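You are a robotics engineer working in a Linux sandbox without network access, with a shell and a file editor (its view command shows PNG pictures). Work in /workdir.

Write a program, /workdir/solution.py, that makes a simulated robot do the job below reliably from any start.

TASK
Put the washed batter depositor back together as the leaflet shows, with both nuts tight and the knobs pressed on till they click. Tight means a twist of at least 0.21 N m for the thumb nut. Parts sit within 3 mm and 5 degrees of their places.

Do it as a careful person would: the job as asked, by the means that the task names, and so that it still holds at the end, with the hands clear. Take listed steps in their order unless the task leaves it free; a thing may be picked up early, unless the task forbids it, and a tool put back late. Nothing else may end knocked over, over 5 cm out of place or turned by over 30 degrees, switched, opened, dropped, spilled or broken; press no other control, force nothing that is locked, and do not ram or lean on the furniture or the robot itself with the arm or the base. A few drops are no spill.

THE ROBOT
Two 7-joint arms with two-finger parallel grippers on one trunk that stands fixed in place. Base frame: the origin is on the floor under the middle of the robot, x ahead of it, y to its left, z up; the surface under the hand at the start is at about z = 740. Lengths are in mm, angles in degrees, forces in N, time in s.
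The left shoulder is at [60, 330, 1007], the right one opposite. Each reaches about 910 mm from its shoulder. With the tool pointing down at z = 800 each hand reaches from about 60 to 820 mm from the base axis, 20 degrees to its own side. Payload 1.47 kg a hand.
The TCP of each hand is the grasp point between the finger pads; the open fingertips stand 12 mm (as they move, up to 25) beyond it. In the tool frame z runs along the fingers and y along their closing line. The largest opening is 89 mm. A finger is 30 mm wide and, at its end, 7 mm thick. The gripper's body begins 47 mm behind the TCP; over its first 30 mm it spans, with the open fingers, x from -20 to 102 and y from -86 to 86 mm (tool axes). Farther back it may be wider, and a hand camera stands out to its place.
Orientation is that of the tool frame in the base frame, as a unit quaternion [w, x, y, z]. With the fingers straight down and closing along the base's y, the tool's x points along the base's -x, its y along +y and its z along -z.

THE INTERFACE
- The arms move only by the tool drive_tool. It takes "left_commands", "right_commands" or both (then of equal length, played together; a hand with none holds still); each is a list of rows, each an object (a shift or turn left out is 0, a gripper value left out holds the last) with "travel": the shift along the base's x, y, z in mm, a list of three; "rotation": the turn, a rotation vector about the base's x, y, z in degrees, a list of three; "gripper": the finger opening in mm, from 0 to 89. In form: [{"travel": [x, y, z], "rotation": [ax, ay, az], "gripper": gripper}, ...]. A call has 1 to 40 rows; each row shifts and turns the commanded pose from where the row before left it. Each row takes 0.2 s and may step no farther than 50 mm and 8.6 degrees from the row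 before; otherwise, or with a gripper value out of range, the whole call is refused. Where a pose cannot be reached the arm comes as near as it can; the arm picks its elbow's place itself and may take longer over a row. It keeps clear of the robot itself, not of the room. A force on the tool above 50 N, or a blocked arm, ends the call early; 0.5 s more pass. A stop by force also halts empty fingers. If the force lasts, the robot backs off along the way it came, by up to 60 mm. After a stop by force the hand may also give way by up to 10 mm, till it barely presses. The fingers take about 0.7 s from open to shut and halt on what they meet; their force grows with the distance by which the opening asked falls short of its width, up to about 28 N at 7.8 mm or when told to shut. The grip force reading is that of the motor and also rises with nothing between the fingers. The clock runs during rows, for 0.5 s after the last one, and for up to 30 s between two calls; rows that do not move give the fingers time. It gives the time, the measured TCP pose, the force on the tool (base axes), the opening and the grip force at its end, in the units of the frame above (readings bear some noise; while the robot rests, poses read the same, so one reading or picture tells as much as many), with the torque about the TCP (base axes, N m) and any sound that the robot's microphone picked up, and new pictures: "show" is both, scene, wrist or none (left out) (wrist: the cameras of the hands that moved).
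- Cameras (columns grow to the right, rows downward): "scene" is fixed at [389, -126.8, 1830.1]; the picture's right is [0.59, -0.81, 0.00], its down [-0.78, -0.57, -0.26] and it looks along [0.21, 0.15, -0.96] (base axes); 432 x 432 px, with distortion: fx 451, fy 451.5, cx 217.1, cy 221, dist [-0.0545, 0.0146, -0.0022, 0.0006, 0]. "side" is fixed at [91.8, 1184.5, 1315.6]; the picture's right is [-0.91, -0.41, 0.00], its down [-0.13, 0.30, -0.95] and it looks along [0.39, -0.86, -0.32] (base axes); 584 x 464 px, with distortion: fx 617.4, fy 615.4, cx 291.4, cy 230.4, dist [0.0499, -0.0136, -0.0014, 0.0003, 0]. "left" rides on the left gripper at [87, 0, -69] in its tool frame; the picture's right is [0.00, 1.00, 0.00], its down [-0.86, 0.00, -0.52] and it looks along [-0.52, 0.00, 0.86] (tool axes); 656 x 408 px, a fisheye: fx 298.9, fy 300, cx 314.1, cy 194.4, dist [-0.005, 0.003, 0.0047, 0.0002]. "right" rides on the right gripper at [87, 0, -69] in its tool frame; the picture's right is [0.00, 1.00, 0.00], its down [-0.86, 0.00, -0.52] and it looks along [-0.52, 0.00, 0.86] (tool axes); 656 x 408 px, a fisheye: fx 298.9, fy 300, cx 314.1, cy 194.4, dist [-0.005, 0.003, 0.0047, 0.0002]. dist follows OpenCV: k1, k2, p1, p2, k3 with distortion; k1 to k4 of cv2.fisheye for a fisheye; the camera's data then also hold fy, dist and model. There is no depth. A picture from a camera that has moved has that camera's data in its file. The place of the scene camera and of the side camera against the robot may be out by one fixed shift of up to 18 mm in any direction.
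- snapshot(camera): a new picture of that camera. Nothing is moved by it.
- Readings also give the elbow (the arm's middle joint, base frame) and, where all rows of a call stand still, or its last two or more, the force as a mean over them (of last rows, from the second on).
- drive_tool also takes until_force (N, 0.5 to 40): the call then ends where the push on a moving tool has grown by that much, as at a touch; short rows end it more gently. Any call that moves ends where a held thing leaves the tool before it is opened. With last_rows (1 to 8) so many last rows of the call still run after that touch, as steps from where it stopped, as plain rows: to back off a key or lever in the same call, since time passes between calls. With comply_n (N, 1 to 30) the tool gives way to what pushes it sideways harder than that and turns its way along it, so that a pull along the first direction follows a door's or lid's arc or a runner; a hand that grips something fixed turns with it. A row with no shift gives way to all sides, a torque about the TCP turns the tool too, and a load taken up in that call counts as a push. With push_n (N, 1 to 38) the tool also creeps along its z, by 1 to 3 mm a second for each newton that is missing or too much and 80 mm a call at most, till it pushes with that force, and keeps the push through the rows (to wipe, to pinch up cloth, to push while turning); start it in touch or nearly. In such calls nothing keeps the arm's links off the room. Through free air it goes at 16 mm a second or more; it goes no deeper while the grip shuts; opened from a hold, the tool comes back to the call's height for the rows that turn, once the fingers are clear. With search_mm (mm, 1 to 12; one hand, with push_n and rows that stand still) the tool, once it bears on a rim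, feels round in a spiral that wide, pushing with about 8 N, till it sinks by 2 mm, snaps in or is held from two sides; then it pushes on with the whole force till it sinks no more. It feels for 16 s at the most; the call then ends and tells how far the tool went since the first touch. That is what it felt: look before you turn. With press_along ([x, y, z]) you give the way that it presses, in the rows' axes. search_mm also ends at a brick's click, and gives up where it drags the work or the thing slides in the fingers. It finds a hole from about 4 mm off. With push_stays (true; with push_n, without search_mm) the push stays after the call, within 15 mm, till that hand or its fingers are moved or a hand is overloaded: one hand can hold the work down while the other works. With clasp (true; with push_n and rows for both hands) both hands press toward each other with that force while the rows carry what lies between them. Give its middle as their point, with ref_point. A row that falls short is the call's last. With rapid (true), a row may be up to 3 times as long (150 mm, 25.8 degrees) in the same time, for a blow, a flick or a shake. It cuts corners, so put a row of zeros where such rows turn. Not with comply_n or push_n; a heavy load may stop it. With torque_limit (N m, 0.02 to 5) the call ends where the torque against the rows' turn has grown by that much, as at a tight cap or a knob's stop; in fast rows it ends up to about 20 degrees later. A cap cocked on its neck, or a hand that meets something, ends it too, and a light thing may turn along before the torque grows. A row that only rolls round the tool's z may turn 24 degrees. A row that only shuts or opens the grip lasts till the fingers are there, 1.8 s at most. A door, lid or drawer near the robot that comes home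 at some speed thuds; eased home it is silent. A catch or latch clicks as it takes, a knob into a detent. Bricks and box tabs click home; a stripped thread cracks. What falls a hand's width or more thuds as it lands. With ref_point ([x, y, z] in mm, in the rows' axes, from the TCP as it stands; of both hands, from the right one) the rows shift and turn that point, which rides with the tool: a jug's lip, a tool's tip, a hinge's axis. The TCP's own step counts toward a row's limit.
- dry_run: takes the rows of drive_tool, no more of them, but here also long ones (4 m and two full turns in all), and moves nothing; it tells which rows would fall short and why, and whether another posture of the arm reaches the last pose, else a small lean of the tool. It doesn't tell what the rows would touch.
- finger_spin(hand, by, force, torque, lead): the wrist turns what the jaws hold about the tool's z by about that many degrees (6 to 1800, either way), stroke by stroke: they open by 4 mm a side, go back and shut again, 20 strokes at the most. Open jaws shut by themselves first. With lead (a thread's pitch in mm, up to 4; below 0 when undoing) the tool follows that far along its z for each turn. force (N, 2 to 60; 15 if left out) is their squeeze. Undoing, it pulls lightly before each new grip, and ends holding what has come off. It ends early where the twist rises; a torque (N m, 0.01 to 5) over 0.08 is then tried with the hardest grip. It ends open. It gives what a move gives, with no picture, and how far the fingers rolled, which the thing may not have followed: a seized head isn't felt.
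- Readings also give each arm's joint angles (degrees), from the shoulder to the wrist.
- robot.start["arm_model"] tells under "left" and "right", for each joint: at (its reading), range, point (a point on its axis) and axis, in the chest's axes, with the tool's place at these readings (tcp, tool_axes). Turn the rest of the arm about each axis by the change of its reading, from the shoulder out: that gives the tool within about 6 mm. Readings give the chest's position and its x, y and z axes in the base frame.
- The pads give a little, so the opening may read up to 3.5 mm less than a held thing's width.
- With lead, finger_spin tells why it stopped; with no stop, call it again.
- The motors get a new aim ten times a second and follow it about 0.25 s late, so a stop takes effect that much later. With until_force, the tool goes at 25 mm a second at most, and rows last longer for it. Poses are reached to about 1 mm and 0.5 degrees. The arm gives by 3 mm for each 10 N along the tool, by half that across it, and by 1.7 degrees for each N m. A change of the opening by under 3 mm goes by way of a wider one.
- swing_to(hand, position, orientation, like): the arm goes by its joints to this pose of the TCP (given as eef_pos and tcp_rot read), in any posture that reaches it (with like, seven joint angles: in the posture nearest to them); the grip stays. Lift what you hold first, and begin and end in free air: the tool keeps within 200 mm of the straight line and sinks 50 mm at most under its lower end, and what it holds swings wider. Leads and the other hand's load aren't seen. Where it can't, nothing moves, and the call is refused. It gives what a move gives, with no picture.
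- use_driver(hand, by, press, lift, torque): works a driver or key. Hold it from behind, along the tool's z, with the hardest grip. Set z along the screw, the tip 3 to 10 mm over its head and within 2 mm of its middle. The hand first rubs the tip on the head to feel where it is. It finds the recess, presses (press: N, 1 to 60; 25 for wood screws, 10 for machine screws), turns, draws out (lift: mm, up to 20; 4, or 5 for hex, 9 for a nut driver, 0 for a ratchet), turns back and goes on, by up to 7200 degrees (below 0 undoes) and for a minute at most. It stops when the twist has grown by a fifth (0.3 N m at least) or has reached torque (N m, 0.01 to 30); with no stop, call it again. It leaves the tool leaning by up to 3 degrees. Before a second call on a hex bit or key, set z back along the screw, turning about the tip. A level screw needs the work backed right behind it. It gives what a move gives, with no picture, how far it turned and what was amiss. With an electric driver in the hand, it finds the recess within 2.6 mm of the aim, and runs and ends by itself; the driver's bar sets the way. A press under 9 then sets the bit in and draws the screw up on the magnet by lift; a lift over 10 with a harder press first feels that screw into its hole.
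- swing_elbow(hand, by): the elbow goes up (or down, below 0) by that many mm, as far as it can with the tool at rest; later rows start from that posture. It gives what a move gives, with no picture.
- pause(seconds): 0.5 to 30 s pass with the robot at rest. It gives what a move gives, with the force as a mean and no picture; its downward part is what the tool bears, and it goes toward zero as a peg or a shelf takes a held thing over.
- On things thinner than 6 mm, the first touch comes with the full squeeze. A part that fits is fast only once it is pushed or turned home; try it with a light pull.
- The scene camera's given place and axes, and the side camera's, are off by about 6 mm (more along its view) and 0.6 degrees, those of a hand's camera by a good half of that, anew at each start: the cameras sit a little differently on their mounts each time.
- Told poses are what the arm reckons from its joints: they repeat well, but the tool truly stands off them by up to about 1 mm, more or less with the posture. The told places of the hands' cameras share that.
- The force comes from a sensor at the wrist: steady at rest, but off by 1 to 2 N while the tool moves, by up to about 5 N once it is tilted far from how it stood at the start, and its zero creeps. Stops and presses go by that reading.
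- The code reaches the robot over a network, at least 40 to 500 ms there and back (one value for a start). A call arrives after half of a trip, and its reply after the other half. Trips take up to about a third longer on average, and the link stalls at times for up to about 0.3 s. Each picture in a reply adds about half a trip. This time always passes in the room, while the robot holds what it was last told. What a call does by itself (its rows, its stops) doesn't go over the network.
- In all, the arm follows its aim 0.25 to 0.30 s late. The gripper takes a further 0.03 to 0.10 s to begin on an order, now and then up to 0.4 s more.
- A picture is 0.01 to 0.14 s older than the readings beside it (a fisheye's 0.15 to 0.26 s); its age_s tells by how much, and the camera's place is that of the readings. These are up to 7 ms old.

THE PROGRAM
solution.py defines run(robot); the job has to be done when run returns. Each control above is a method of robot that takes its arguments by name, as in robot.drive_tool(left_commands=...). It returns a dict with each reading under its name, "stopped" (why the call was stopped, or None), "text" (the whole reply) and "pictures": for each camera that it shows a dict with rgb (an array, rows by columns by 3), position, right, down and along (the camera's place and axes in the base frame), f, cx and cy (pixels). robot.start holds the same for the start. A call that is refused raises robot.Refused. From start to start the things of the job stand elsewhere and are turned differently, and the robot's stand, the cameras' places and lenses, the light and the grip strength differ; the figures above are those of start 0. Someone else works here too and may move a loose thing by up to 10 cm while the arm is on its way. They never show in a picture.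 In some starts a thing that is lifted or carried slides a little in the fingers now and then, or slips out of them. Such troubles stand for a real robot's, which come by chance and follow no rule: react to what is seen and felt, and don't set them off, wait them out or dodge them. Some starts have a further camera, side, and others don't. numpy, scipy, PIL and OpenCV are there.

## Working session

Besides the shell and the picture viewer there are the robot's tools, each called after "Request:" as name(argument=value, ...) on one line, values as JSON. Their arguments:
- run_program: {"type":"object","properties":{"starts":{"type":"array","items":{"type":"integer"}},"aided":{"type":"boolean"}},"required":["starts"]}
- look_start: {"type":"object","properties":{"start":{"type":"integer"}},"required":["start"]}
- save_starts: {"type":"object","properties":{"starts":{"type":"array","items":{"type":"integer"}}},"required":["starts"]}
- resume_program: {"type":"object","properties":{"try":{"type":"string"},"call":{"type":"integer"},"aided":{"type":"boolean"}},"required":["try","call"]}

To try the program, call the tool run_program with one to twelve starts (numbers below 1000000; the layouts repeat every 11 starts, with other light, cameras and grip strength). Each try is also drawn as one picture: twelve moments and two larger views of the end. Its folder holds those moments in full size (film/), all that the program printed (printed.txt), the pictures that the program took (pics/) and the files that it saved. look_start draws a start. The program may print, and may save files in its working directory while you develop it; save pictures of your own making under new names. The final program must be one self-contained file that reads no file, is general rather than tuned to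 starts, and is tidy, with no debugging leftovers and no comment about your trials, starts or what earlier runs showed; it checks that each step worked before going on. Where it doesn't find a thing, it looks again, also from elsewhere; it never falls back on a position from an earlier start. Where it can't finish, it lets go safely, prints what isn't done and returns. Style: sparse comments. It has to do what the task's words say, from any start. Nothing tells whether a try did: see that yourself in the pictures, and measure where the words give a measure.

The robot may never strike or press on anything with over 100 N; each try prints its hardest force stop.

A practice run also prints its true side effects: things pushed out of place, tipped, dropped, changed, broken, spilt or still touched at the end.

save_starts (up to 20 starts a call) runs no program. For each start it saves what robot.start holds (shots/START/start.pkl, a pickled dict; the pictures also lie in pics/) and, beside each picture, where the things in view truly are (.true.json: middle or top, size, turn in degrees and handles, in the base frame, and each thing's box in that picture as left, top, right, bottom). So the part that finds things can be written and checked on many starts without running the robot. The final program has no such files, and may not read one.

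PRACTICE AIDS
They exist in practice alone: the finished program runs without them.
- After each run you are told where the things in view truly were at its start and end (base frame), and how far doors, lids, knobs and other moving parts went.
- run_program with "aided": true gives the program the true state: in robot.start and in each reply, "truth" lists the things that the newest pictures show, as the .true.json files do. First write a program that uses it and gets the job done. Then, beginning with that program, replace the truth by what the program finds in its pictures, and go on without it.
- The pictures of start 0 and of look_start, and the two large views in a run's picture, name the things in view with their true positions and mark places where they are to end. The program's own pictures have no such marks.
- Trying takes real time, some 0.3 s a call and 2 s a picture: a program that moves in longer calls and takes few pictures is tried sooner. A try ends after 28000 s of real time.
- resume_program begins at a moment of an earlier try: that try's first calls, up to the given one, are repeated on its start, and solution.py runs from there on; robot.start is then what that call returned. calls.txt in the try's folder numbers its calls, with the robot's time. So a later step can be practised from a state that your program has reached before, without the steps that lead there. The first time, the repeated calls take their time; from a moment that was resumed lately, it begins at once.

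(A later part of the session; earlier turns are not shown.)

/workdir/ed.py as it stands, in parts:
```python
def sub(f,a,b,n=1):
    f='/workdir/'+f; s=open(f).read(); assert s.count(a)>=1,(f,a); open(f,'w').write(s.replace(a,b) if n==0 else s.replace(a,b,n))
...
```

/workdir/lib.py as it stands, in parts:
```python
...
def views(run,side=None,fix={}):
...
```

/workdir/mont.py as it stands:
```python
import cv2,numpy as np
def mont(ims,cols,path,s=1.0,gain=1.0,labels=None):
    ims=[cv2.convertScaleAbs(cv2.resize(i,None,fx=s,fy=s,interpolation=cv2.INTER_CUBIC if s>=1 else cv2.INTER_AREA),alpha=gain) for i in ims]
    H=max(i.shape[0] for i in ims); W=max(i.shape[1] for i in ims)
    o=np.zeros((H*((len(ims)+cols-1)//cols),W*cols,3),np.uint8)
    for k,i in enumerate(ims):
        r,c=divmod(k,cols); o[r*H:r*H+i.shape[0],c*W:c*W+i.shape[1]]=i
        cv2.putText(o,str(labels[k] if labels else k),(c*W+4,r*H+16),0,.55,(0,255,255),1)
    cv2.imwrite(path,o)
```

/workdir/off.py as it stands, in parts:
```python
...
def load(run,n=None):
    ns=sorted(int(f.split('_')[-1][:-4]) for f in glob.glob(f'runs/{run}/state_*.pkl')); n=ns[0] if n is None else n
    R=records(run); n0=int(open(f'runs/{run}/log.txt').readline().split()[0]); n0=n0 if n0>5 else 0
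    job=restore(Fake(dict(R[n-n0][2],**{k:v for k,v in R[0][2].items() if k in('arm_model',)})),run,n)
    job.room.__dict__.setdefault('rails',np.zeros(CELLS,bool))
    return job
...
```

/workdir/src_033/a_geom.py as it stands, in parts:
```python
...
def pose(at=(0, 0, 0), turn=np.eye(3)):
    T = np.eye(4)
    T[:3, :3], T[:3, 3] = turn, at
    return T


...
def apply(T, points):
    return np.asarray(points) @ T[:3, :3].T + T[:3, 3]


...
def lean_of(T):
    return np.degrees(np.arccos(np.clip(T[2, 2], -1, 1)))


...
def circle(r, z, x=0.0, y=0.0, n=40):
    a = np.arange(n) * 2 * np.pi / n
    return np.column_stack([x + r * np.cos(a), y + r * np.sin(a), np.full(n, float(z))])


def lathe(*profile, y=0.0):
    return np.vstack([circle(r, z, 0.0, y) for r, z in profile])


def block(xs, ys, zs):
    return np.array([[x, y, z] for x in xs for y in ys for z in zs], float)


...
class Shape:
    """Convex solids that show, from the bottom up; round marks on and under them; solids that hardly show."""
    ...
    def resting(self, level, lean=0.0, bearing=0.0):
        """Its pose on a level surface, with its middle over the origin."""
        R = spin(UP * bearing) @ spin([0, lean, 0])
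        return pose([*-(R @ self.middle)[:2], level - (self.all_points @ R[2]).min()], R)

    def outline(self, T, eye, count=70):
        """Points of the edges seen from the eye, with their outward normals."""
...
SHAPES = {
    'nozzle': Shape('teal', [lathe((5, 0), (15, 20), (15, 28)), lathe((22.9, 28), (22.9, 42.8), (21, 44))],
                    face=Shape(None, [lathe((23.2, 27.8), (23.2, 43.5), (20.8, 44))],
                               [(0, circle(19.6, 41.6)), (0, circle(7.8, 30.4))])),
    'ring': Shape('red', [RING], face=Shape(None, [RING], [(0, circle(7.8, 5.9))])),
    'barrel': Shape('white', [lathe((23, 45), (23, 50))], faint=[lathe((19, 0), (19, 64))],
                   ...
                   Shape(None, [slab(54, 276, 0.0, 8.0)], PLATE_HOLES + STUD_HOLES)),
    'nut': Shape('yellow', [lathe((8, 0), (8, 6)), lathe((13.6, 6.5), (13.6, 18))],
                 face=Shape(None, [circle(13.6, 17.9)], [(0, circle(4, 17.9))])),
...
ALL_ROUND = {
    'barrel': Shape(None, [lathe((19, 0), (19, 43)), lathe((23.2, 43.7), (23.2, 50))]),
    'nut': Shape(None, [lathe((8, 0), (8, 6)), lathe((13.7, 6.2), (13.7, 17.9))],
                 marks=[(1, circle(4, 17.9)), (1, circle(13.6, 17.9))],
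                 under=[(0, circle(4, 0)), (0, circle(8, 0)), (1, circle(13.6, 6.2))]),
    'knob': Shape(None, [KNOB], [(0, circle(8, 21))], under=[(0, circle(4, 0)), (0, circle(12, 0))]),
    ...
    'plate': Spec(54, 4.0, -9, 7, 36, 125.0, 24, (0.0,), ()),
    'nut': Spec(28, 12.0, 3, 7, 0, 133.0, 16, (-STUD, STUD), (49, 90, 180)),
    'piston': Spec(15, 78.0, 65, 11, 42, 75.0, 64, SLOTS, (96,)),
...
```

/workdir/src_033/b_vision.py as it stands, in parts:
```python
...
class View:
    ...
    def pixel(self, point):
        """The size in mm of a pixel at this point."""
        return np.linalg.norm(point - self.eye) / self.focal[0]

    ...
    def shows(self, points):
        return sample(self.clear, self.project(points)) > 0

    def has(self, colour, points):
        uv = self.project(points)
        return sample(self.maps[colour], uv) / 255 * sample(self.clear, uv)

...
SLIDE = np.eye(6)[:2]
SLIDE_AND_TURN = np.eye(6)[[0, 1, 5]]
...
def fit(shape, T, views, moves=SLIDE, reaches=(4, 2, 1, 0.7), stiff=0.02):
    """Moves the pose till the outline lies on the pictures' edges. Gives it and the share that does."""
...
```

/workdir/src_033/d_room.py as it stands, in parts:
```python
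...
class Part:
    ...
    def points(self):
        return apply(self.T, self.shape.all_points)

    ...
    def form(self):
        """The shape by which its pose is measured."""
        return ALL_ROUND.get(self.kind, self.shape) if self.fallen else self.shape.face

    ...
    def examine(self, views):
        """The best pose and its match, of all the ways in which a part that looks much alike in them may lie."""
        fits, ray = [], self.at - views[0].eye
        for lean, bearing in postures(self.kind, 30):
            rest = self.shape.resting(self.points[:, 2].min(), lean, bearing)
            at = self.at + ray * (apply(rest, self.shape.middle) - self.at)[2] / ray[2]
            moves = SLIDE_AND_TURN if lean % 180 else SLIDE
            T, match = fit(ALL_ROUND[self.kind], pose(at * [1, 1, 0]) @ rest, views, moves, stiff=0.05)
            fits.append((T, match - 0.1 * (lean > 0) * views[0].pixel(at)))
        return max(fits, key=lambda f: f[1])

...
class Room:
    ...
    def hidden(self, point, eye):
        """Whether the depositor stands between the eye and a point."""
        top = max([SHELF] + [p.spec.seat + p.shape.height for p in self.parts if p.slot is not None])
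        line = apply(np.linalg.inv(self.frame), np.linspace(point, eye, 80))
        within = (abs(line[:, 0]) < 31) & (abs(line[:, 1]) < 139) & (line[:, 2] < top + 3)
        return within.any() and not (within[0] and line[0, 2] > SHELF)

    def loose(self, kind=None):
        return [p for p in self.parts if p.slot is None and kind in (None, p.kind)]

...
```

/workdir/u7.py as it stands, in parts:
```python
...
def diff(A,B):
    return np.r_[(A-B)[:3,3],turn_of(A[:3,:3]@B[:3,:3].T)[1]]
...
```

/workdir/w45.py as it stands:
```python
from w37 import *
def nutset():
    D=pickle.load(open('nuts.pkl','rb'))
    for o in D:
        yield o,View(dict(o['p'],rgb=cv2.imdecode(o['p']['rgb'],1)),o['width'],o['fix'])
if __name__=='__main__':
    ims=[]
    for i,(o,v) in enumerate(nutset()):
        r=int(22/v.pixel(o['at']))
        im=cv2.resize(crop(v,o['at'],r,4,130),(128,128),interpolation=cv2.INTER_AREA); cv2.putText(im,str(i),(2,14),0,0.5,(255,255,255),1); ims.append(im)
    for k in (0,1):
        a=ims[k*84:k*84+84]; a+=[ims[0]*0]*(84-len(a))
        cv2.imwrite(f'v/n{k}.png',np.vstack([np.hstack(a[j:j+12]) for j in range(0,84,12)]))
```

View /workdir/v/n0.png

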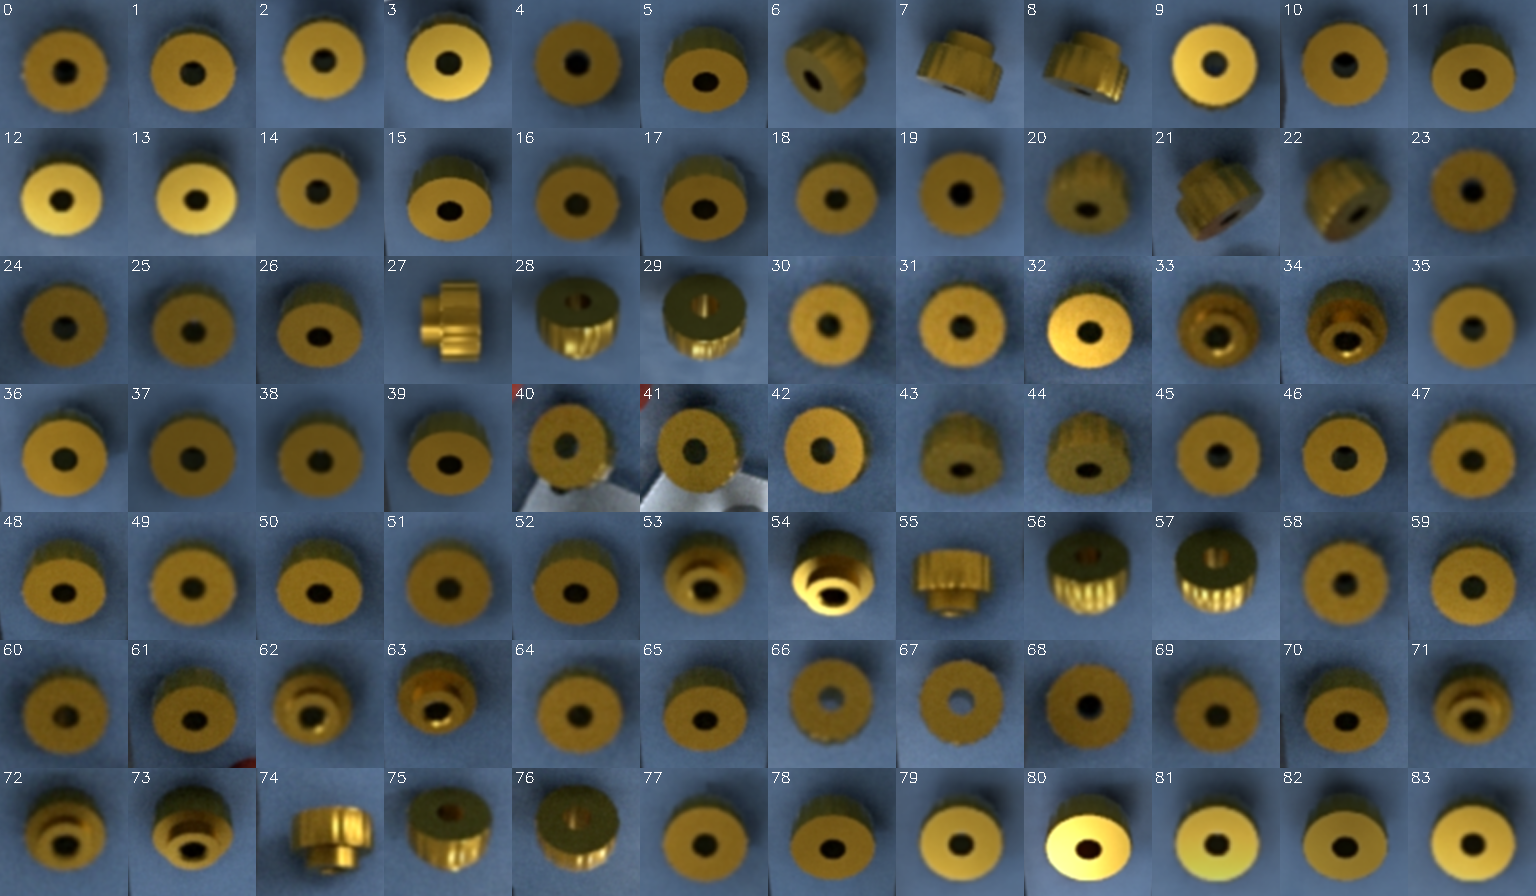

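View /workdir/v/n1.png

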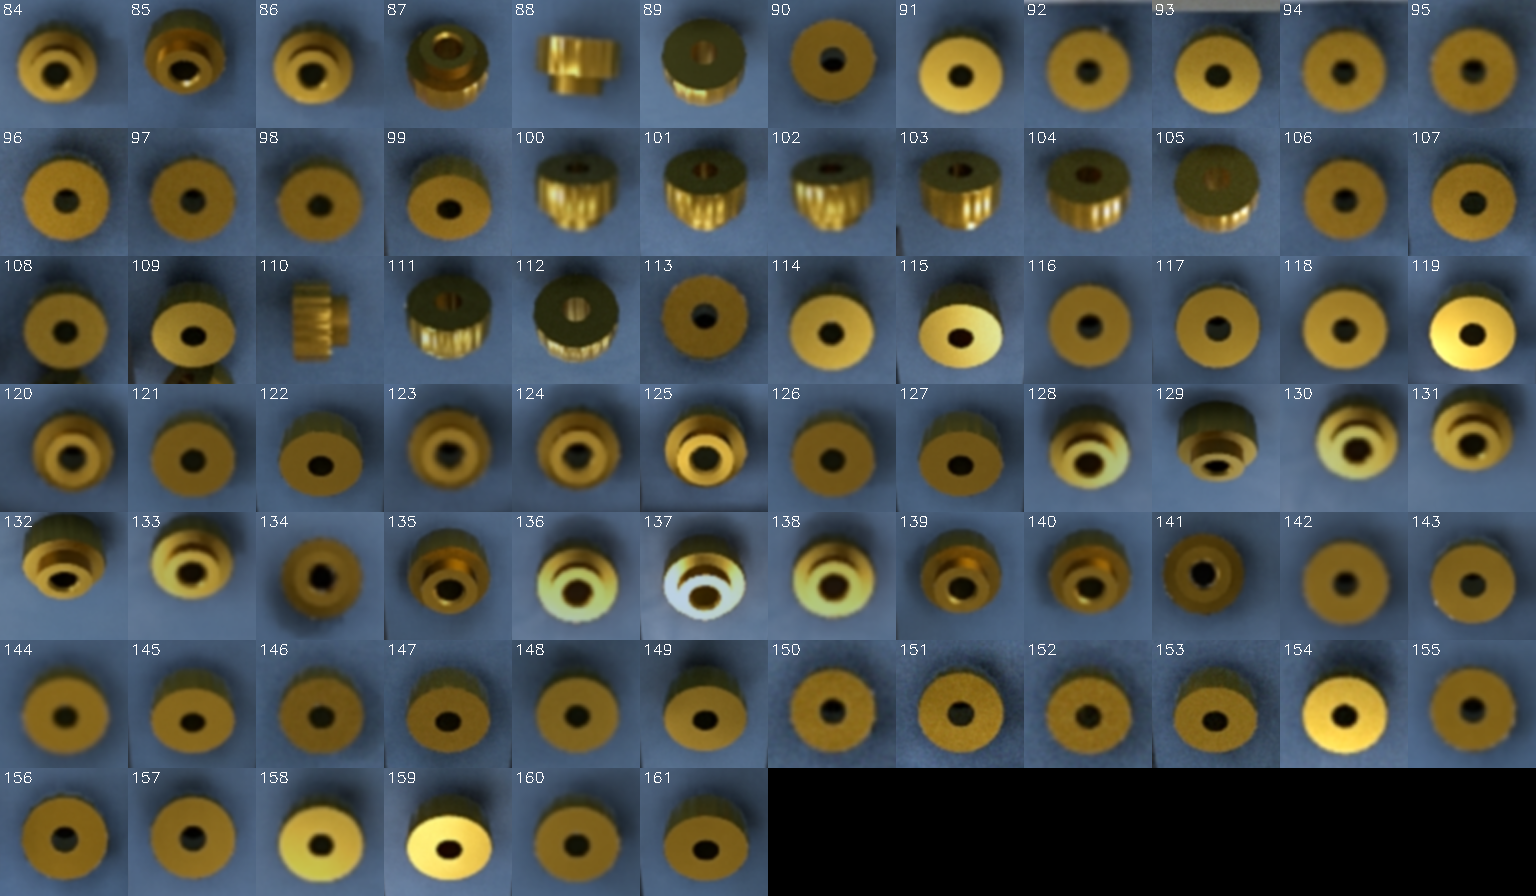

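```bash
cd /workdir && cat > w46.py <<'EOF'
from w45 import *
import lib
lib.log=lambda *a:None
LAB={}
for i in [33,34,53,54,62,63,71,72,73,84,85,86,120,123,124,125]+list(range(128,142)): LAB[i]=180
for i in [6,7,8,20,21,22,40,41,42,43,44,66,67]: LAB[i]=49
for i in [27,28,29,55,56,57,74,75,76,87,88,89,100,101,102,103,104,105,110,111,112]: LAB[i]=90
def model(rc=9.2,rh=5.0,hc=6.2,R=13.5,zl=6.3):
    return Shape(None,[lathe((rc,0),(rc,hc)),lathe((R,zl),(R,17.9))],marks=[(1,circle(4,17.9)),(1,circle(13.6,17.9))],under=[(0,circle(rh,0)),(0,circle(rc,0)),(1,circle(13.6,zl))])
def length(form,T,v):
    p,n=form.outline(T,v.eye,200); p=p[v.shows(p)]
    d=np.linalg.norm(np.diff(p,axis=0),axis=1); return np.median(d)*len(p) if len(p)>3 else 0
def table(o,v,form,shape,leans):
    at0=o['at']; ray=at0-v.eye; out={}
    # centre on the yellow blob
    g=at0+block(np.arange(-24,25,1.),np.arange(-24,25,1.),[0]); w=v.has('yellow',g)**2*(np.linalg.norm(g-at0,axis=1)<24)
    at0=(g*w[:,None]).sum(0)/w.sum(); ray=at0-v.eye
    for lean in leans:
        best=(-1,)
        for b in range(0,360,30 if lean%180 else 360):
            rest=shape.resting(o['level'],lean,b); at=at0+ray*(apply(rest,shape.middle)-at0)[2]/ray[2]
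            T,m=fit(form,pose(at*[1,1,0])@rest,[v],SLIDE_AND_TURN if lean%180 else SLIDE,stiff=0.05)
            if m>best[0]: best=(m,T)
        out[lean]=(best[0],length(form,best[1],v),best[1])
    return out
if __name__=='__main__':
    new=Shape('yellow',[lathe((9,0),(9,6)),lathe((13.6,6.5),(13.6,18))])
    res=[]
    for i,(o,v) in enumerate(nutset()):
        res.append((i,LAB.get(i,0),v.pixel(o['at']),table(o,v,ALL_ROUND['nut'],SHAPES['nut'],(0,49,90,180)),table(o,v,model(),new,(0,49,53,90,180))))
    pickle.dump(res,open('nutres.pkl','wb'))
EOF
time python3 w46.py; cat > w47.py <<'EOF'
import pickle,numpy as np
from collections import Counter
res=pickle.load(open('nutres.pkl','rb'))
def test(name,k,rule,leans):
    bad=[]
    for r in res:
        t=r[k]; g=max(leans,key=lambda l:rule(l,*t[l][:2],r[2])); g=49 if g==53 else g
        if g!=r[1]: bad.append(f'{r[0]}:{r[1]}>{g}')
    print(name,len(bad),' '.join(bad))
if __name__=='__main__':
    old=lambda l,m,L,px:m-0.1*(l>0)*px
    test('old',3,old,(0,49,90,180)); test('newmodel',4,old,(0,49,90,180)); test('new53',4,old,(0,53,90,180))
    for c in (0.4,0.5,0.6,0.7): test(f'len{c}',4,lambda l,m,L,px:L*(m-c),(0,49,90,180))
    for lab in (0,49,90,180):
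        print(lab,{l:(np.round(np.percentile([r[4][l][0] for r in res if r[1]==lab],(0,50,100)),2).tolist(),int(np.median([r[4][l][1] for r in res if r[1]==lab]))) for l in (0,49,53,90,180)})
EOF
python3 w47.py
```

```text
old 16 9:0>49 20:49>0 34:180>49 53:180>49 55:90>49 56:90>49 62:180>49 63:180>49 72:180>49 74:90>49 84:180>49 87:90>49 109:0>49 120:180>49 134:180>0 140:180>49
newmodel 12 5:0>49 9:0>49 26:0>49 55:90>49 74:90>49 87:90>49 109:0>90 134:180>0 136:180>0 137:180>0 138:180>0 149:0>49
new53 16 5:0>49 9:0>49 20:49>0 26:0>49 43:49>0 44:49>0 55:90>49 66:49>0 74:90>49 87:90>49 109:0>90 134:180>0 136:180>49 137:180>0 138:180>49 149:0>49
len0.4 11 5:0>49 9:0>49 26:0>49 55:90>49 74:90>49 87:90>49 109:0>49 136:180>49 137:180>90 138:180>49 149:0>49
len0.5 11 5:0>49 9:0>49 26:0>49 55:90>49 74:90>49 87:90>49 109:0>49 136:180>49 137:180>90 138:180>49 149:0>49
len0.6 11 5:0>49 9:0>49 26:0>49 55:90>49 74:90>49 87:90>49 109:0>49 136:180>90 137:180>49 138:180>90 149:0>49
len0.7 11 5:0>49 9:0>49 26:0>49 55:90>49 74:90>49 87:90>49 109:0>49 136:180>90 137:180>49 138:180>90 149:0>49
0 {0: ([0.19, 0.86, 1.0], 218), 49: ([0.35, 0.56, 0.85], 218), 53: ([0.34, 0.5, 0.78], 218), 90: ([0.26, 0.36, 0.45], 251), 180: ([0.2, 0.34, 0.5], 341)}
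49 {0: ([0.26, 0.37, 0.68], 226), 49: ([0.57, 0.78, 0.91], 218), 53: ([0.51, 0.65, 0.85], 218), 90: ([0.34, 0.43, 0.48], 306), 180: ([0.24, 0.35, 0.42], 328)}
90 {0: ([0.17, 0.24, 0.6], 235), 49: ([0.36, 0.55, 0.72], 218), 53: ([0.36, 0.55, 0.68], 218), 90: ([0.47, 0.79, 0.96], 238), 180: ([0.18, 0.36, 0.49], 315)}
180 {0: ([0.24, 0.36, 0.9], 218), 49: ([0.29, 0.5, 0.6], 222), 53: ([0.32, 0.47, 0.59], 229), 90: ([0.28, 0.42, 0.52], 206), 180: ([0.22, 0.8, 0.89], 332)}
real	1m6.711s
user	1m6.821s
sys	0m0.064s
```

```bash
cd /workdir && cat > w48.py <<'EOF'
from w46 import *
def table2(o,v,form,shape,leans,mode):
    at0=o['at']
    g=at0+block(np.arange(-24,25,1.),np.arange(-24,25,1.),[0]); w=v.has('yellow',g)**2*(np.linalg.norm(g-at0,axis=1)<24)
    at0=(g*w[:,None]).sum(0)/w.sum(); ray=at0-v.eye; out={}
    for lean in leans:
        best=(-1,)
        for b in range(0,360,30 if lean%180 else 360):
            rest=shape.resting(o['level'],lean,b); at=at0+ray*(apply(rest,shape.middle)-at0)[2]/ray[2]
            offs=[np.zeros(3)] if lean%180 or mode==0 else block((-4,0,4),(-4,0,4),[0])
            for d in offs:
                T,m=fit(form,pose((at+d)*[1,1,0])@rest,[v],SLIDE_AND_TURN if lean%180 else SLIDE,(7,4,2,1,.7) if mode==0 else (4,2,1,.7),stiff=0.05)
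                if m>best[0]: best=(m,T)
        out[lean]=(best[0],length(form,best[1],v),best[1])
    return out
new=Shape('yellow',[lathe((9,0),(9,6)),lathe((13.6,6.5),(13.6,18))])
res=[]
for i,(o,v) in enumerate(nutset()):
    res.append((i,LAB.get(i,0),v.pixel(o['at']),table2(o,v,model(),new,(0,49,90,180),0),table2(o,v,model(),new,(0,49,90,180),1)))
pickle.dump(res,open('nutres.pkl','wb'))
EOF
time python3 w48.py; python3 -c "
from w47 import *
old=lambda l,m,L,px:m-0.1*(l>0)*px
for k in (3,4):
    test('old',k,old,(0,49,90,180))
    for c in (0.4,0.5,0.6): test(f'len{c}',k,lambda l,m,L,px:L*(m-c),(0,49,90,180))
    for c in (0.05,0.1,0.15): test(f'bonus{c}',k,lambda l,m,L,px:m-0.1*(l>0)*px+c*(l==180),(0,49,90,180))
for r in res:
    s=sorted([(t[0],l) for l,t in r[4].items()],reverse=True)
    if s[0][1]!=r[1] or s[0][0]-s[1][0]<0.08: print(r[0],r[1],round(r[2],2),{l:round(t[0],2) for l,t in r[4].items()})
"
```

```text
old 4 9:0>49 74:90>49 87:90>49 134:180>0
len0.4 4 9:0>49 74:90>49 87:90>49 109:0>49
len0.5 4 9:0>49 74:90>49 87:90>49 109:0>49
len0.6 4 9:0>49 74:90>49 87:90>49 109:0>49
bonus0.05 5 9:0>49 74:90>49 87:90>49 109:0>180 134:180>0
bonus0.1 4 9:0>49 74:90>49 87:90>49 109:0>180
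bonus0.15 4 9:0>49 74:90>49 87:90>49 109:0>180
old 5 9:0>49 55:90>49 74:90>49 87:90>49 134:180>0
len0.4 4 9:0>49 55:90>49 74:90>49 87:90>49
len0.5 4 9:0>49 55:90>49 74:90>49 87:90>49
len0.6 4 9:0>49 55:90>49 74:90>49 87:90>49
bonus0.05 5 9:0>49 55:90>49 74:90>49 87:90>49 134:180>0
bonus0.1 5 9:0>49 55:90>180 74:90>49 87:90>49 134:180>0
bonus0.15 4 9:0>49 55:90>180 74:90>49 87:90>49
9 0 0.65 {0: np.float64(0.54), 49: np.float64(0.85), 90: np.float64(0.38), 180: np.float64(0.35)}
20 49 0.76 {0: np.float64(0.68), 49: np.float64(0.76), 90: np.float64(0.41), 180: np.float64(0.35)}
55 90 0.56 {0: np.float64(0.42), 49: np.float64(0.53), 90: np.float64(0.47), 180: np.float64(0.47)}
74 90 0.56 {0: np.float64(0.41), 49: np.float64(0.56), 90: np.float64(0.47), 180: np.float64(0.4)}
87 90 0.47 {0: np.float64(0.32), 49: np.float64(0.72), 90: np.float64(0.59), 180: np.float64(0.36)}
134 180 0.76 {0: np.float64(0.91), 49: np.float64(0.4), 90: np.float64(0.46), 180: np.float64(0.87)}
real	1m22.107s
user	1m22.162s
sys	0m0.100s
```

```bash
cd /workdir && python3 - <<'EOF'
from ed import *
sub('src/a_geom.py',"""'nut': Shape('yellow', [lathe((8, 0), (8, 6)), lathe((13.6, 6.5), (13.6, 18))],""","""'nut': Shape('yellow', [lathe((9, 0), (9, 6)), lathe((13.6, 6.5), (13.6, 18))],""")
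sub('src/a_geom.py',"""    'nut': Shape(None, [lathe((8, 0), (8, 6)), lathe((13.7, 6.2), (13.7, 17.9))],
                 marks=[(1, circle(4, 17.9)), (1, circle(13.6, 17.9))],
                 under=[(0, circle(4, 0)), (0, circle(8, 0)), (1, circle(13.6, 6.2))]),""","""    'nut': Shape(None, [lathe((9.2, 0), (9.2, 6.2)), lathe((13.5, 6.3), (13.5, 17.9))],
                 marks=[(1, circle(4, 17.9)), (1, circle(13.6, 17.9))],
                 under=[(0, circle(5, 0)), (0, circle(9.2, 0)), (1, circle(13.6, 6.3))]),""")
sub('src/d_room.py',"""            T, match = fit(ALL_ROUND[self.kind], pose(at * [1, 1, 0]) @ rest, views, moves, stiff=0.05)
            fits.append((T, match - 0.1 * (lean > 0) * views[0].pixel(at)))
""","""            T, match = fit(ALL_ROUND[self.kind], pose(at * [1, 1, 0]) @ rest, views, moves, (7, 4, 2, 1, 0.7), 0.05)
            # from above, an upturned nut shows the edges of an upright one and those of its collar too
            collar = self.kind == 'nut' and lean == 180 and match > 0.7
            fits.append((T, match + 0.15 * collar - 0.1 * (lean > 0) * views[0].pixel(at)))
""")
EOF
cat lib.py | head -20; cat > w49.py <<'EOF'
from w46 import *
bad=[]
for i,(o,v) in enumerate(nutset()):
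    at0=o['at']
    g=at0+block(np.arange(-24,25,1.),np.arange(-24,25,1.),[0]); w=v.has('yellow',g)**2*(np.linalg.norm(g-at0,axis=1)<24)
    at0=(g*w[:,None]).sum(0)/w.sum()
    p=Part('nut',pose(at0*[1,1,0])@SHAPES['nut'].resting(o['level']))
    T,m=p.examine([v])
    if abs(lean_of(T)-LAB.get(i,0))>5: bad.append((i,LAB.get(i,0),round(lean_of(T)),round(m,2)))
print('near',bad)
for kind in ('nut','knob'):
  n=0;bad=[]
  for run in ('032_start127','032_start131','033_start138','033_start141','033_start134','032_start130','033_start139','033_start140'):
    job=load(run); fx={a.side:a.fix for a in job.arms}
    V=[v for v in views(run,None,fx) if v.call<58]
    for p in job.room.loose(kind):
        vs=sorted([v for v in V if v.shows(p.points[::9]).mean()>0.8 and not job.room.hidden(p.at,v.eye) and v.pixel(p.at)<1.6],key=lambda v:v.pixel(p.at))[:4]
        for v in vs:
            T,m=p.examine([v]); n+=1
            if lean_of(T)>5: bad.append((run[-3:],v.call,round(v.pixel(p.at),2),round(lean_of(T)),round(m,2)))
  print(kind,n,len(bad),bad)
EOF
time python3 w49.py; SRC=src_033 python3 w49.py
```

```text
import glob
exec('\n'.join(open(f).read() for f in sorted(glob.glob('/workdir/'+__import__('os').environ.get('SRC','src')+'/[a-y]_*.py'))))
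import pickle,time,sys
def log(*a): print(*a)
def checkpoint(*a): pass
from mont import mont
np.set_printoptions(precision=2,suppress=True,linewidth=170)
def bgr(v,gain=130): return np.uint8(np.clip(v.image[...,::-1]*gain,0,255))
def draw(im,v,shape,T,col=(0,255,255),s=1,n=120):
    P,N=shape.outline(T,v.eye,n)
    for p in v.project(P): cv2.circle(im,tuple(np.int32(np.round((p+.5)*s-.5))),0 if s<2 else 1,col,-1)
def classes(v):
    o=np.zeros(v.image.shape)
    for k,c in dict(red=(0,0,255),yellow=(0,255,255),teal=(0,200,0),white=(255,255,255),dark=(160,0,160),mat=(120,60,0)).items(): o+=v.maps[k][...,None]/255*c
    return np.uint8(np.clip(o,0,255)*(.4+.6*v.clear[...,None]))
def records(run):
    f=open(f'/workdir/runs/{run}/rec.pkl','rb'); out=[]
    while True:
        try: n,kw,r=pickle.load(f)
        except EOFError: return out
near [(9, 0, 49, np.float64(0.78)), (74, 90, 49, np.float64(0.48)), (87, 90, 49, np.float64(0.67)), (109, 0, 49, np.float64(0.3))]
nut 64 0 []
knob 93 1 [('127', 21, np.float64(1.1), 180, np.float64(0.77))]
near [(9, 0, 49, np.float64(0.76)), (34, 180, 49, np.float64(0.53)), (53, 180, 49, np.float64(0.52)), (55, 90, 49, np.float64(0.48)), (62, 180, 49, np.float64(0.53)), (63, 180, 49, np.float64(0.45)), (72, 180, 49, np.float64(0.56)), (74, 90, 49, np.float64(0.55)), (87, 90, 49, np.float64(0.64)), (109, 0, 49, np.float64(0.35)), (120, 180, 49, np.float64(0.54)), (128, 180, 49, np.float64(0.52)), (134, 180, 0, np.float64(0.69)), (135, 180, 49, np.float64(0.45)), (140, 180, 49, np.float64(0.55))]
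nut 64 0 []
knob 93 1 [('127', 21, np.float64(1.1), 180, np.float64(0.77))]
real	1m54.437s
user	1m49.167s
sys	0m5.402s
```

```bash
cd /workdir && cat > w50.py <<'EOF'
from w46 import *
S={r:Shape('yellow',[lathe((r,0),(r,6)),lathe((13.6,6.5),(13.6,18))]) for r in (8,9)}
out={}
for i,(o,v) in enumerate(nutset()):
    if LAB.get(i)==49:
        for r in S:
            t=table(o,v,ALL_ROUND['nut'],S[r],(43,46,49,52))
            for l in t: out.setdefault((r,l),[]).append(t[l][0])
for k,x in out.items(): print(k,np.round(np.mean(x),3))
EOF
python3 w50.py
```

```text
(8, 43) 0.725
(8, 46) 0.816
(8, 49) 0.773
(8, 52) 0.677
(9, 43) 0.711
(9, 46) 0.814
(9, 49) 0.776
(9, 52) 0.692
```

```bash
cd /workdir && python3 - <<'EOF'
from ed import *
sub('src/a_geom.py',"""'nut': Shape('yellow', [lathe((9, 0), (9, 6)),""","""'nut': Shape('yellow', [lathe((8, 0), (8, 6)),""")
sub('src/a_geom.py',"(49, 90, 180)","(47, 90, 180)")
EOF
grep -n "49\b" src/*.py; sed -i 's/abs(lean_of(T)-LAB.get(i,0))>5/abs(lean_of(T)-LAB.get(i,0))>6/' w49.py; python3 w49.py; cat src/e_plan.py
```

```text
src/a_geom.py:143:SHELF, POST_TOP, STUD_TOP = 66.0, 125.0, 149.0
src/a_geom.py:233:    body = [((-24, 27), (-50, 50), (-100, -49)), ((-38, 38), (-52, 52), (-150, -100)),
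src/a_geom.py:274:        worth *= 15.3 * abs(np.sin(t)) + side * np.sin(t) + depth * np.cos(t) < room - 1.49
near [(9, 0, 47, np.float64(0.79)), (74, 90, 47, np.float64(0.49)), (87, 90, 47, np.float64(0.62)), (109, 0, 90, np.float64(0.29))]
nut 64 0 []
knob 93 1 [('127', 21, np.float64(1.1), 180, np.float64(0.77))]


# ---------------------------------------------------------------- planning

# tool: its pose in the part's frame; lean: that of the part when it is set down; price: of setting it down;
# askew: whether the pads meet the part anyhow
Grip = namedtuple('Grip', 'width tool lean price askew', defaults=(False,))
Plan = namedtuple('Plan', 'cost arm part grip pick opening place slot avoid', defaults=(None, None, None))
BEARINGS = np.array([pose(turn=spin(UP * a)) for a in np.arange(-180.0, 180.0, 7.5)])
HALF_TURN, BOTH_WAYS = BEARINGS[0], BEARINGS[[0, 24]]
LIFT = 95.0


def hand_points(opening, step=3.5):
    fingers, body = gripper_boxes(opening)
    return (np.vstack([skin(box, step if i % 4 < 2 else 2 * step) for i, box in enumerate(fingers)]),
            np.vstack([skin(box, 3.2 * step) for box in body]))


def sunk(heights, tools, points):
    """For each tool pose, how deep the points lie under the tops of things."""
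    world = points @ tools[:, :3, :3].transpose(0, 2, 1) + tools[:, None, :3, 3]
    return (heights[cell_of(world)] - world[..., 2]).max(1)


def grown(heights, by):
    return cv2.dilate(heights, disc(2 * by / CELL))


def strain(arm, tools, rise):
    """Rates tool poses, and the same poses higher up, for the arm's reach and the room for its elbow."""
    cost, psi = np.zeros(len(tools)), np.degrees(np.arctan2(tools[:, 0, 1], -tools[:, 1, 1]))
    for T, reach in ((tools, REACH), (raised(tools, rise), REACH + LEAN_GAIN)):
        far, bearing, wrist, elbow = arm.reaches(T)
        roll = abs(wrap(psi - bearing))
        bend = np.degrees(np.arccos((unit(wrist - elbow) * T[:, :3, 2]).sum(1)))
        cost += np.maximum(far - 615, 0) / 25 + np.maximum(far - 636, 0) / 4 + np.maximum(345 - far, 0) / 35
        cost += np.maximum(roll - 110, 0) / 50 + np.maximum(30 - bend, 0) / 20
        cost[(far > reach) | (far < 290) | (roll > 152)] = np.inf
        cost[np.maximum(arm.sign * elbow[:, 1], arm.sign * wrist[:, 1]) > arm.elbow_limit + 25] = np.inf
        for point in (T[:, :3, 3], wrist):
            cost[np.linalg.norm((point - arm.other.rest[:3, 3])[:, :2], axis=1) < 240] = np.inf
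    return cost


class Space:
    """Rates tool poses for how crowded the hand would be and how hard the arm would find them."""

    def __init__(self, heights, margin=0.0):
        heights = heights + np.float32(margin * (heights > TABLE + 1))
        self.maps = [grown(heights, by) for by in (0, 2, 4, 8, 14)]
        self.wide = cv2.dilate(heights, np.ones((51, 51), np.uint8))

    def rate(self, arm, tools, opening, rise):
        cost = strain(arm, tools, rise)
        _, _, wrist, elbow = arm.reaches(tools)
        # with the tool leaning far, the wrist may flip to the underside of its flange
        flipped = (tools @ [0, 0, -FLANGE, 1])[:, :3] - WRIST * tools[:, :3, 0] * np.sign(tools[:, 2:3, 0])
        for point in (wrist, 0.7 * wrist + 0.3 * elbow, np.where(abs(tools[:, 2:3, 0]) > 0.7, flipped, wrist)):
            cost[self.wide[cell_of(point)] > point[:, 2] - 65] = np.inf
        fingers, body = hand_points(opening) if np.isfinite(cost).any() else (None, None)
        for points, lower, prices in ((fingers, 0, (100, 6, 2, 0.6, 0.2)), (body, 5, (100, 100, 20, 3, 0.6))):
            close = np.nonzero(cost < 100)[0]
            for heights, price in list(zip(self.maps, prices))[::-1]:
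                close = close[sunk(heights, tools[close], points) > -lower] if len(close) else close
                cost[close] += price
        return cost

    def blind(self, tools, target):
        """Whether something stands between the camera and the target as the hand comes down."""
        eyes = (raised(tools, 30) @ CAMERA_MOUNT)[:, :3, 3]
        line = target + (eyes[:, None] - target) * np.linspace(0.15, 0.9, 16)[:, None]
        return (self.maps[2][cell_of(line)] > line[..., 2]).any(1)


def grips(part, level):
    """The grips worth trying on a part as it lies, each with its tool poses and a price for the tool's tilt."""
    kind, spec, lean = part.kind, part.spec, lean_of(part.T)
    if not part.fallen:
        at = apply(part.T, UP * spec.grip)
        T = part.T if kind in FLAT or lean > 8 else pose(at - UP * spec.grip)
        stances = T @ (BOTH_WAYS if kind in FLAT else BEARINGS)
        astray = kind in FLAT and part.relays + part.misses > 0
        price = 30 if kind in FLAT else 16 if kind == 'nozzle' else 7
        room = min(spec.grip - spec.floor, 4 if astray else max(at[2] - level, 4))
        for tilt in range(-12, 43, 6):
            tool = hold(kind, spec.width, spec.grip, tilt, [(tilt, room)])
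            for along in () if tool is None else np.arange(-3, 4) * part.shape.radius / 4.7 if astray else [0]:
                shifted, awkward = pose((0, along, 0)) @ tool, abs(tilt) / 15 + (tilt < 0) + (along / 30) ** 2
                yield Grip(spec.width, shifted, 0, price), stances @ shifted, awkward
        return
    width, height = FALLEN_GRIPS[kind]
    at, axis = apply(part.T, UP * height), part.T[:3, 2]
    if lean > 155:
        lies = [(180, pose(at + UP * height, spin([0, 180, 0])) @ BEARINGS)]
        targets = [(90, 20), (104, 23)]
    else:
        T = pose(part.T[:3, 3], spin(UP * np.degrees(np.arctan2(axis[1], axis[0]))) @ spin([0, lean, 0]))
        lies = [(lean, T[None]), (-lean, (T @ HALF_TURN)[None])]
        targets = [(0, 16 if kind == 'nozzle' else 7), (lean, 26)] + [(9, 10), (17, 14)] * (kind != 'nozzle')
    body = hand_points(width, 8)[1]
    for before, stances in lies:
        for tilt in range(-30, 61, 6):
            for after, price in [(sign * a, price) for a, price in targets for sign in ((1, -1) if a else (1,))]:
                own, rest, then = tilt + before, part.shape.resting(0, after), wrap(tilt + before - after)
                room = apply(rest, UP * height)[2] - spec.floor * (kind == 'nozzle' and not after)
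                limits = [(tilt, at[2] - level), (then, room)]
                tool = hold(kind, width, height, own, limits) if -50 < then < 81 else None
                if tool is not None and apply(rest @ tool, body)[:, 2].min() > 7:
                    awkward = sum(max(t - 40, 0) / 12 + max(-t, 0) / 14 for t in (tilt, then))
                    yield Grip(width, tool, after, price), stances @ tool, awkward


def catches(part, level):
    """Grips from any side that merely get hold of a lying part, to bring it out of a tight spot."""
    lean, axis = lean_of(part.T), part.T[:3, 2]
    bearing = np.degrees(np.arctan2(axis[1], axis[0]))
    T = pose(part.T[:3, 3], spin(UP * bearing) @ spin([0, lean, 0]))
    surface = apply(T, np.vstack([np.linspace(s[:40], s[-40:], 12).reshape(-1, 3) for s in part.shape.bulk]))
    swept = np.vstack([surface - UP * by for by in (0, 10, 20, 30)])
    for height, depth in CATCHES[part.kind]:
        at = apply(T, UP * height)
        for turn in range(0, 360, 15) if depth > 0 else (90, 270):
            for tilt in range(-32, 57, 8):
                R, side = tool_axes(bearing + turn, tilt), -np.sign(tilt) * 7 * (depth > 0)
                tip = at + R @ [-side, 0, depth]
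                tip[2] = max(tip[2], level + 1.5 + 15.3 * abs(R[2, 0]))
                local = (swept - tip) @ R
                across = local[(abs(local[:, 0]) < 17) & (local[:, 2] < 0.5), 1]
                if len(across) and np.ptp(across) < 78:
                    width, askew = np.ptp(across), abs(np.sin(np.radians(2 * turn)))
                    middle = (across.min() + across.max()) / 2
                    tool = pose(tip + R @ [0, middle, -fingertip(min(width, part.spec.width))], R)
                    yield Grip(width, np.linalg.inv(T) @ tool, lean, 22, True), tool[None], 6 * askew + abs(tilt) / 20


def edge_catches(part, level):
    """Grips on a flat part that leans on one of its long edges. The hand leans less, to keep off the mat."""
    roll, side = np.degrees(np.arcsin(abs(part.T[2, 0]))), np.sign(part.T[2, 0])
    edge, less = pose((-side * part.spec.width / 2, 0, 0)), min(roll, 14)
    T = part.T @ edge @ pose(turn=spin([0, side * less, 0])) @ np.linalg.inv(edge)
    above = (part.T @ edge)[2, 3] - level
    flatter = copy(part)
    flatter.T = raised(T, 11 * np.sin(np.radians(roll - less)) - above * (above < 5))
    for grip, tools, awkward in grips(flatter, level):
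        yield grip._replace(askew=True), tools, awkward + 3


def seat_of(arm, kind, slot):
    return arm.frame @ pose((0, slot, SPECS[kind].seat))


def placing(space, arm, kind, grip, T, fitting):
    """The cheapest tool pose that sets a part down as in the pose T, however turned."""
    spec, at = SPECS[kind], apply(T, SHAPES[kind].middle) * [1, 1, 0]
    tools = (T @ BOTH_WAYS if kind in FLAT else pose(at) @ BEARINGS @ pose(-at) @ T) @ grip.tool
    low = raised(tools, spec.entry if fitting and kind == 'ring' else 0.5)
    cost = space.rate(arm, low, grip.width + 7, spec.entry + 4 if fitting else 30)
    if fitting and kind == 'nut':
        cost += abs(wrap(np.degrees(np.arctan2(tools[:, 0, 1], -tools[:, 1, 1])) - arm.reaches(tools)[1] - 100)) / 10
    return cost.min(), tools[cost.argmin()]


def picks(space, arms, part, ways):
    """Plans, as yet without a place, for those of the grips that the hands have room for."""
    foot = part.points[:, 2].min()
    for arm in arms:
        for grip, tools, awkward in ways(part, foot if part.fallen and foot > TABLE + 5 else arm.frame[2, 3]):
            extra = 0.3 * np.linalg.norm(tools[:, :3, :3] - arm.tool[:3, :3], axis=(1, 2))
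            extra += 3 * space.blind(tools, part.at)
            for T in part.tried:
                extra += 6 * (np.linalg.norm(tools - T, axis=1) @ [30, 30, 30, 1] < 25)
            best = (np.inf,)
            for gap, price in ((11, 0.0), (6, 0.8)):
                if best[0] > 2:
                    cost = space.rate(arm, tools, grip.width + gap, LIFT) + extra + price
                    best = min(best, (cost.min(), grip.width + gap, cost.argmin()))
            if best[0] < 60:
                yield Plan(best[0] + awkward + 0.5 * arm.parked, arm, part, grip, tools[best[2]], best[1])


def plans(heights, arms, part, slots, anyhow=False):
    """Ways to bring a part to one of the slots, or else to a free spot that is yet to be chosen."""
    taking, setting, out = Space(heights, 4), Space(heights), []
    upright = next(grip for grip, _, awkward in grips(Part(part.kind, pose(UP * TABLE)), TABLE) if not awkward)
    later = min([placing(setting, arm, part.kind, upright, seat_of(arm, part.kind, slot), True)[0]
                 for arm in arms for slot in slots] + [20 * len(slots)])
    options = [] if anyhow else list(picks(taking, arms, part, grips))
    if part.fallen and (part.misses > 1 or min([plan.cost + plan.grip.price for plan in options], default=99) > 30):
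        options += picks(setting, arms, part, catches)
    if part.kind in FLAT and abs(part.T[2, 0]) > 0.1:
        options += picks(setting, arms, part, edge_catches)
    for plan in options:
        arm, grip, cost = plan.arm, plan.grip, plan.cost + 4 * part.misses + 5 * max(0, 1.3 - part.score)
        direct = not grip.lean and not grip.askew and (part.kind == 'nozzle' or not part.fallen)
        if direct and np.degrees(np.arccos(-grip.tool[2, 2])) < part.spec.tilt + 1:
            for slot in slots:
                price, place = placing(setting, arm, part.kind, grip, seat_of(arm, part.kind, slot), True)
                out.append(plan._replace(cost=cost + price, place=place, slot=slot))
        out.append(plan._replace(cost=cost + grip.price + later + 4 * part.relays))
    return [plan for plan in out if plan.cost < 90 + 4 * (part.misses + part.relays)]


def leftover(options, chosen, slots):
    """What it would cost to bring the other parts to the slots that the chosen plan leaves."""
    parts, slots = list({plan.part for plan in options} - {chosen.part}), [s for s in slots if s != chosen.slot]
    costs = np.full((len(parts), len(slots)), 30.0)
    for plan in options:
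        for i, slot in enumerate(slots):
            if plan.part in parts and plan.slot in (slot, None):
                costs[parts.index(plan.part), i] = min(costs[parts.index(plan.part), i], plan.cost)
    return costs[linear_sum_assignment(costs)].sum()


def detour(arm, heights, start, goal, points):
    """The corners of a way that keeps a load low and over bare mat as far as may be."""
    coarse = cv2.dilate(heights, np.ones((5, 5), np.uint8))[::5, ::5] - TABLE
    spread = np.vstack([points @ T[:3, :3].T for T in (start, goal)])
    radius, above = np.hypot(*spread[:, :2].T), spread[:, 2] - spread[:, 2].min()
    floor = np.max([cv2.dilate(coarse, disc((r + 40) / 5)) - above[radius >= r].min()
                    for r in np.arange(0, radius.max(), 22)], 0)
    price = 1 + floor / 25 + 3 * (cv2.dilate(coarse, disc(9)) > 1)
    ends = np.array([start[:2, 3], goal[:2, 3]])
    spots = block(np.arange(420, 830, 30), np.arange(-600, 661, 30), [0])[:, :2]
    far = np.linalg.norm(spots - arm.shoulder[:2], axis=1)
    usable = (far > 380) & (far < np.linalg.norm(ends - arm.shoulder[:2], axis=1).max())
    usable &= np.linalg.norm(spots - arm.other.rest[:2, 3], axis=1) > 260
    usable &= np.linalg.norm(spots[:, None] - ends, axis=2).sum(1) < np.linalg.norm(ends[1] - ends[0]) + 300
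    spots = np.vstack([ends, spots[usable]])
    legs = spots - spots[:, None]
    i, j = cell_of(spots[:, None, None] + legs[:, :, None] * np.linspace(0.02, 0.98, 25)[:, None])
    lengths = np.linalg.norm(legs, axis=2)
    cost = price[i // 5, j // 5].mean(2) * lengths + 40 * (lengths > 0)
    first, second = np.unravel_index((cost[0][:, None] + cost + cost[1]).argmin(), cost.shape)
    return spots[list(dict.fromkeys([0, first, second, 1]))]


def route(arm, heights, start, goal, points, low=False):
    """Rows from over the start to over the goal that keep the points, given in the tool frame, above everything.

    They run straight and level; or low, so that a load that slips does not fall far."""
    wide, close = grown(heights, 22), grown(heights, 6)
    corners = detour(arm, heights, start, goal, points) if low else np.array([start[:2, 3], goal[:2, 3]])
    line, gone = arm.sweep([start, goal], 10), np.r_[0, np.cumsum(np.linalg.norm(np.diff(corners, axis=0), axis=1))]
    turns = [start] + [line[int(len(line) * part / (gone[-1] + 1))] for part in gone[1:-1]] + [goal]
    keys = [pose((*corner, TABLE), T[:3, :3]) for corner, T in zip(corners, turns)]
    flat = keys[:1] + arm.sweep(keys, 20)
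    apart = abs(np.arange(len(flat))[:, None] - np.arange(len(flat)))
    need = np.zeros(len(flat))
    need[[0, -1]] = (start[2, 3] - TABLE, goal[2, 3] - TABLE) if low else min(start[2, 3], goal[2, 3]) - TABLE
    while need.max() < 480:
        need = (need - 18 * low * np.maximum(apart - 1, 0)).max(1)
        poses = np.array([arm.drawn_in(raised(T, by)) for T, by in zip(flat, need)])
        lack = sunk(wide, poses, points) + 18
        if lack.max() < 0:
            legs = np.array(arm.sweep([start, poses[0]], 20) + arm.sweep([poses[-1], goal], 20))
            if sunk(close, legs, points).max() <= max(sunk(close, np.array([start, goal]), points).max(), -5) + 2:
                return list(poses) if low else [poses[0]] + arm.sweep([poses[0], poses[-1]])
            lack[[0, -1]] = 20
        need += np.clip(lack + 3, 0, 45)
    return None
```

```bash
cd /workdir && cat build.sh && cat rp.py | head -40 && (timeout 280 python3 rp.py 033_start134 | tail -5 & timeout 280 python3 rp.py 032_start130 | tail -5; wait)
```

```text
#!/bin/bash
# build.sh [UNTIL] [run call]
cd /workdir; cat src/[a-y]_*.py dev.py > solution.py
echo "UNTIL = '$1'" >> solution.py
if [ -n "$2" ]; then echo "RESUME = ('$2', $3)" >> solution.py; else echo "RESUME = None" >> solution.py; fi
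echo "CAP, DROPS = ${CAP:-2600}, ${DROPS:-None}" >> solution.py
python3 -m pyflakes solution.py 2>/dev/null; python3 -c "import ast;ast.parse(open('solution.py').read())"
# rp.py RUN: replays every step of a recorded run from its checkpoint; reports crashes and where it diverges
from off import *
import traceback,lib
run=sys.argv[1]; ns=sorted(int(f.split('_')[-1][:-4]) for f in glob.glob(f'runs/{run}/state_*.pkl')); out=[]
lib.log=lambda *a: None
RR=records(run); import off; off.records=lambda r: RR
for n in ns:
    job=restore(Replay(run,n),run,n); kind=next((k for k in SPECS if job.room.open_slots(k)),None)
    try:
        try: job.advance(kind)
        except Trouble as t: job.recover(kind)
        out.append(f'{n}ok')
    except SystemExit as e: out.append(f'{n}~{str(e)[12:]}')
    except Trouble as t: out.append(f'{n}T')
    except Exception: print(n,traceback.format_exc()[-500:])
print(run,*out)
033_start134 67ok 88ok 108ok 137ok 165ok 192ok 217ok 244ok 273ok 295ok 321ok 353ok 392ok 434ok 463ok 490ok 508ok 535ok 565ok 592ok 620ok
032_start130 67ok 89ok 114ok 142~149 155ok 182ok 208ok 234ok 257ok 280ok 306ok 322ok 326ok 355ok 394ok 421ok 460ok 493ok 522ok 547ok 575ok 606ok 634ok 660ok
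```

```bash
cd /workdir && ./build.sh none 033_start136 150 && tail -4 solution.py
```

```text
    log('cpu', _tm.process_time() - t0)
UNTIL = 'none'
RESUME = ('033_start136', 150)
CAP, DROPS = 2600, None
```

Request:
resume_program(try="033_start136", call=150, aided=true)

```text
start 136: the program ran to its end; ended at 2094 s after 759 calls; force stops 0; side effects: none; picture: runs/035_start136/film.png
truly, at the start (base frame, mm): nozzle middle [486.0, 3.0, 762.0], turned 80.0 degrees; seal ring middle [491.0, -183.0, 743.0], turned -8.0 degrees; barrel middle [506.0, 99.0, 772.0], turned -45.0 degrees; piston middle [809.0, 269.0, 792.0], turned -174.0 degrees; nozzle middle [526.0, 338.0, 762.0], turned 178.0 degrees; seal ring middle [465.0, 181.0, 743.0], turned 2.0 degrees; barrel middle [737.0, 316.0, 772.0], turned 157.0 degrees; piston middle [732.0, 397.0, 792.0], turned -72.0 degrees; nozzle middle [735.0, 119.0, 762.0], turned -141.0 degrees; seal ring middle [437.0, 254.0, 743.0], turned -102.0 degrees; barrel middle [628.0, 304.0, 772.0], turned -91.0 degrees; piston middle [523.0, 402.0, 792.0], turned -2.0 degrees; clamp plate middle [678.0, -292.0, 760.0], turned 0.0 degrees; push bar middle [702.0, -358.0, 760.0], turned 2.0 degrees; knob middle [634.0, -206.0, 750.0], turned 84.0 degrees; knob middle [777.0, -150.0, 750.0], turned 52.0 degrees
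truly, at the end (base frame, mm): nozzle middle [678.0, -92.0, 800.0], turned 20.0 degrees; seal ring middle [678.0, -92.0, 812.0], turned -67.0 degrees; barrel middle [678.0, -92.0, 847.0], turned -29.0 degrees; piston middle [678.0, -91.0, 867.0], turned 106.0 degrees; nozzle middle [678.0, -30.0, 800.0], turned 179.0 degrees; seal ring middle [678.0, 33.0, 812.0], turned -60.0 degrees; barrel middle [678.0, 33.0, 847.0], turned 150.0 degrees; piston middle [679.0, 33.0, 867.0], turned -57.0 degrees; nozzle middle [678.0, 33.0, 800.0], turned 107.0 degrees; seal ring middle [678.0, -29.0, 812.0], turned 86.0 degrees; barrel middle [677.0, -30.0, 847.0], turned -79.0 degrees; piston middle [678.0, -30.0, 867.0], turned 27.0 degrees; clamp plate middle [678.0, -30.0, 869.0], turned 90.0 degrees; push bar middle [679.0, -29.0, 904.0], turned 90.0 degrees; knob middle [679.0, 33.0, 918.0], turned -43.0 degrees; knob middle [678.0, -91.0, 918.0], turned -155.0 degrees
A nut is not fitted yet: it slipped from the fingers.
```

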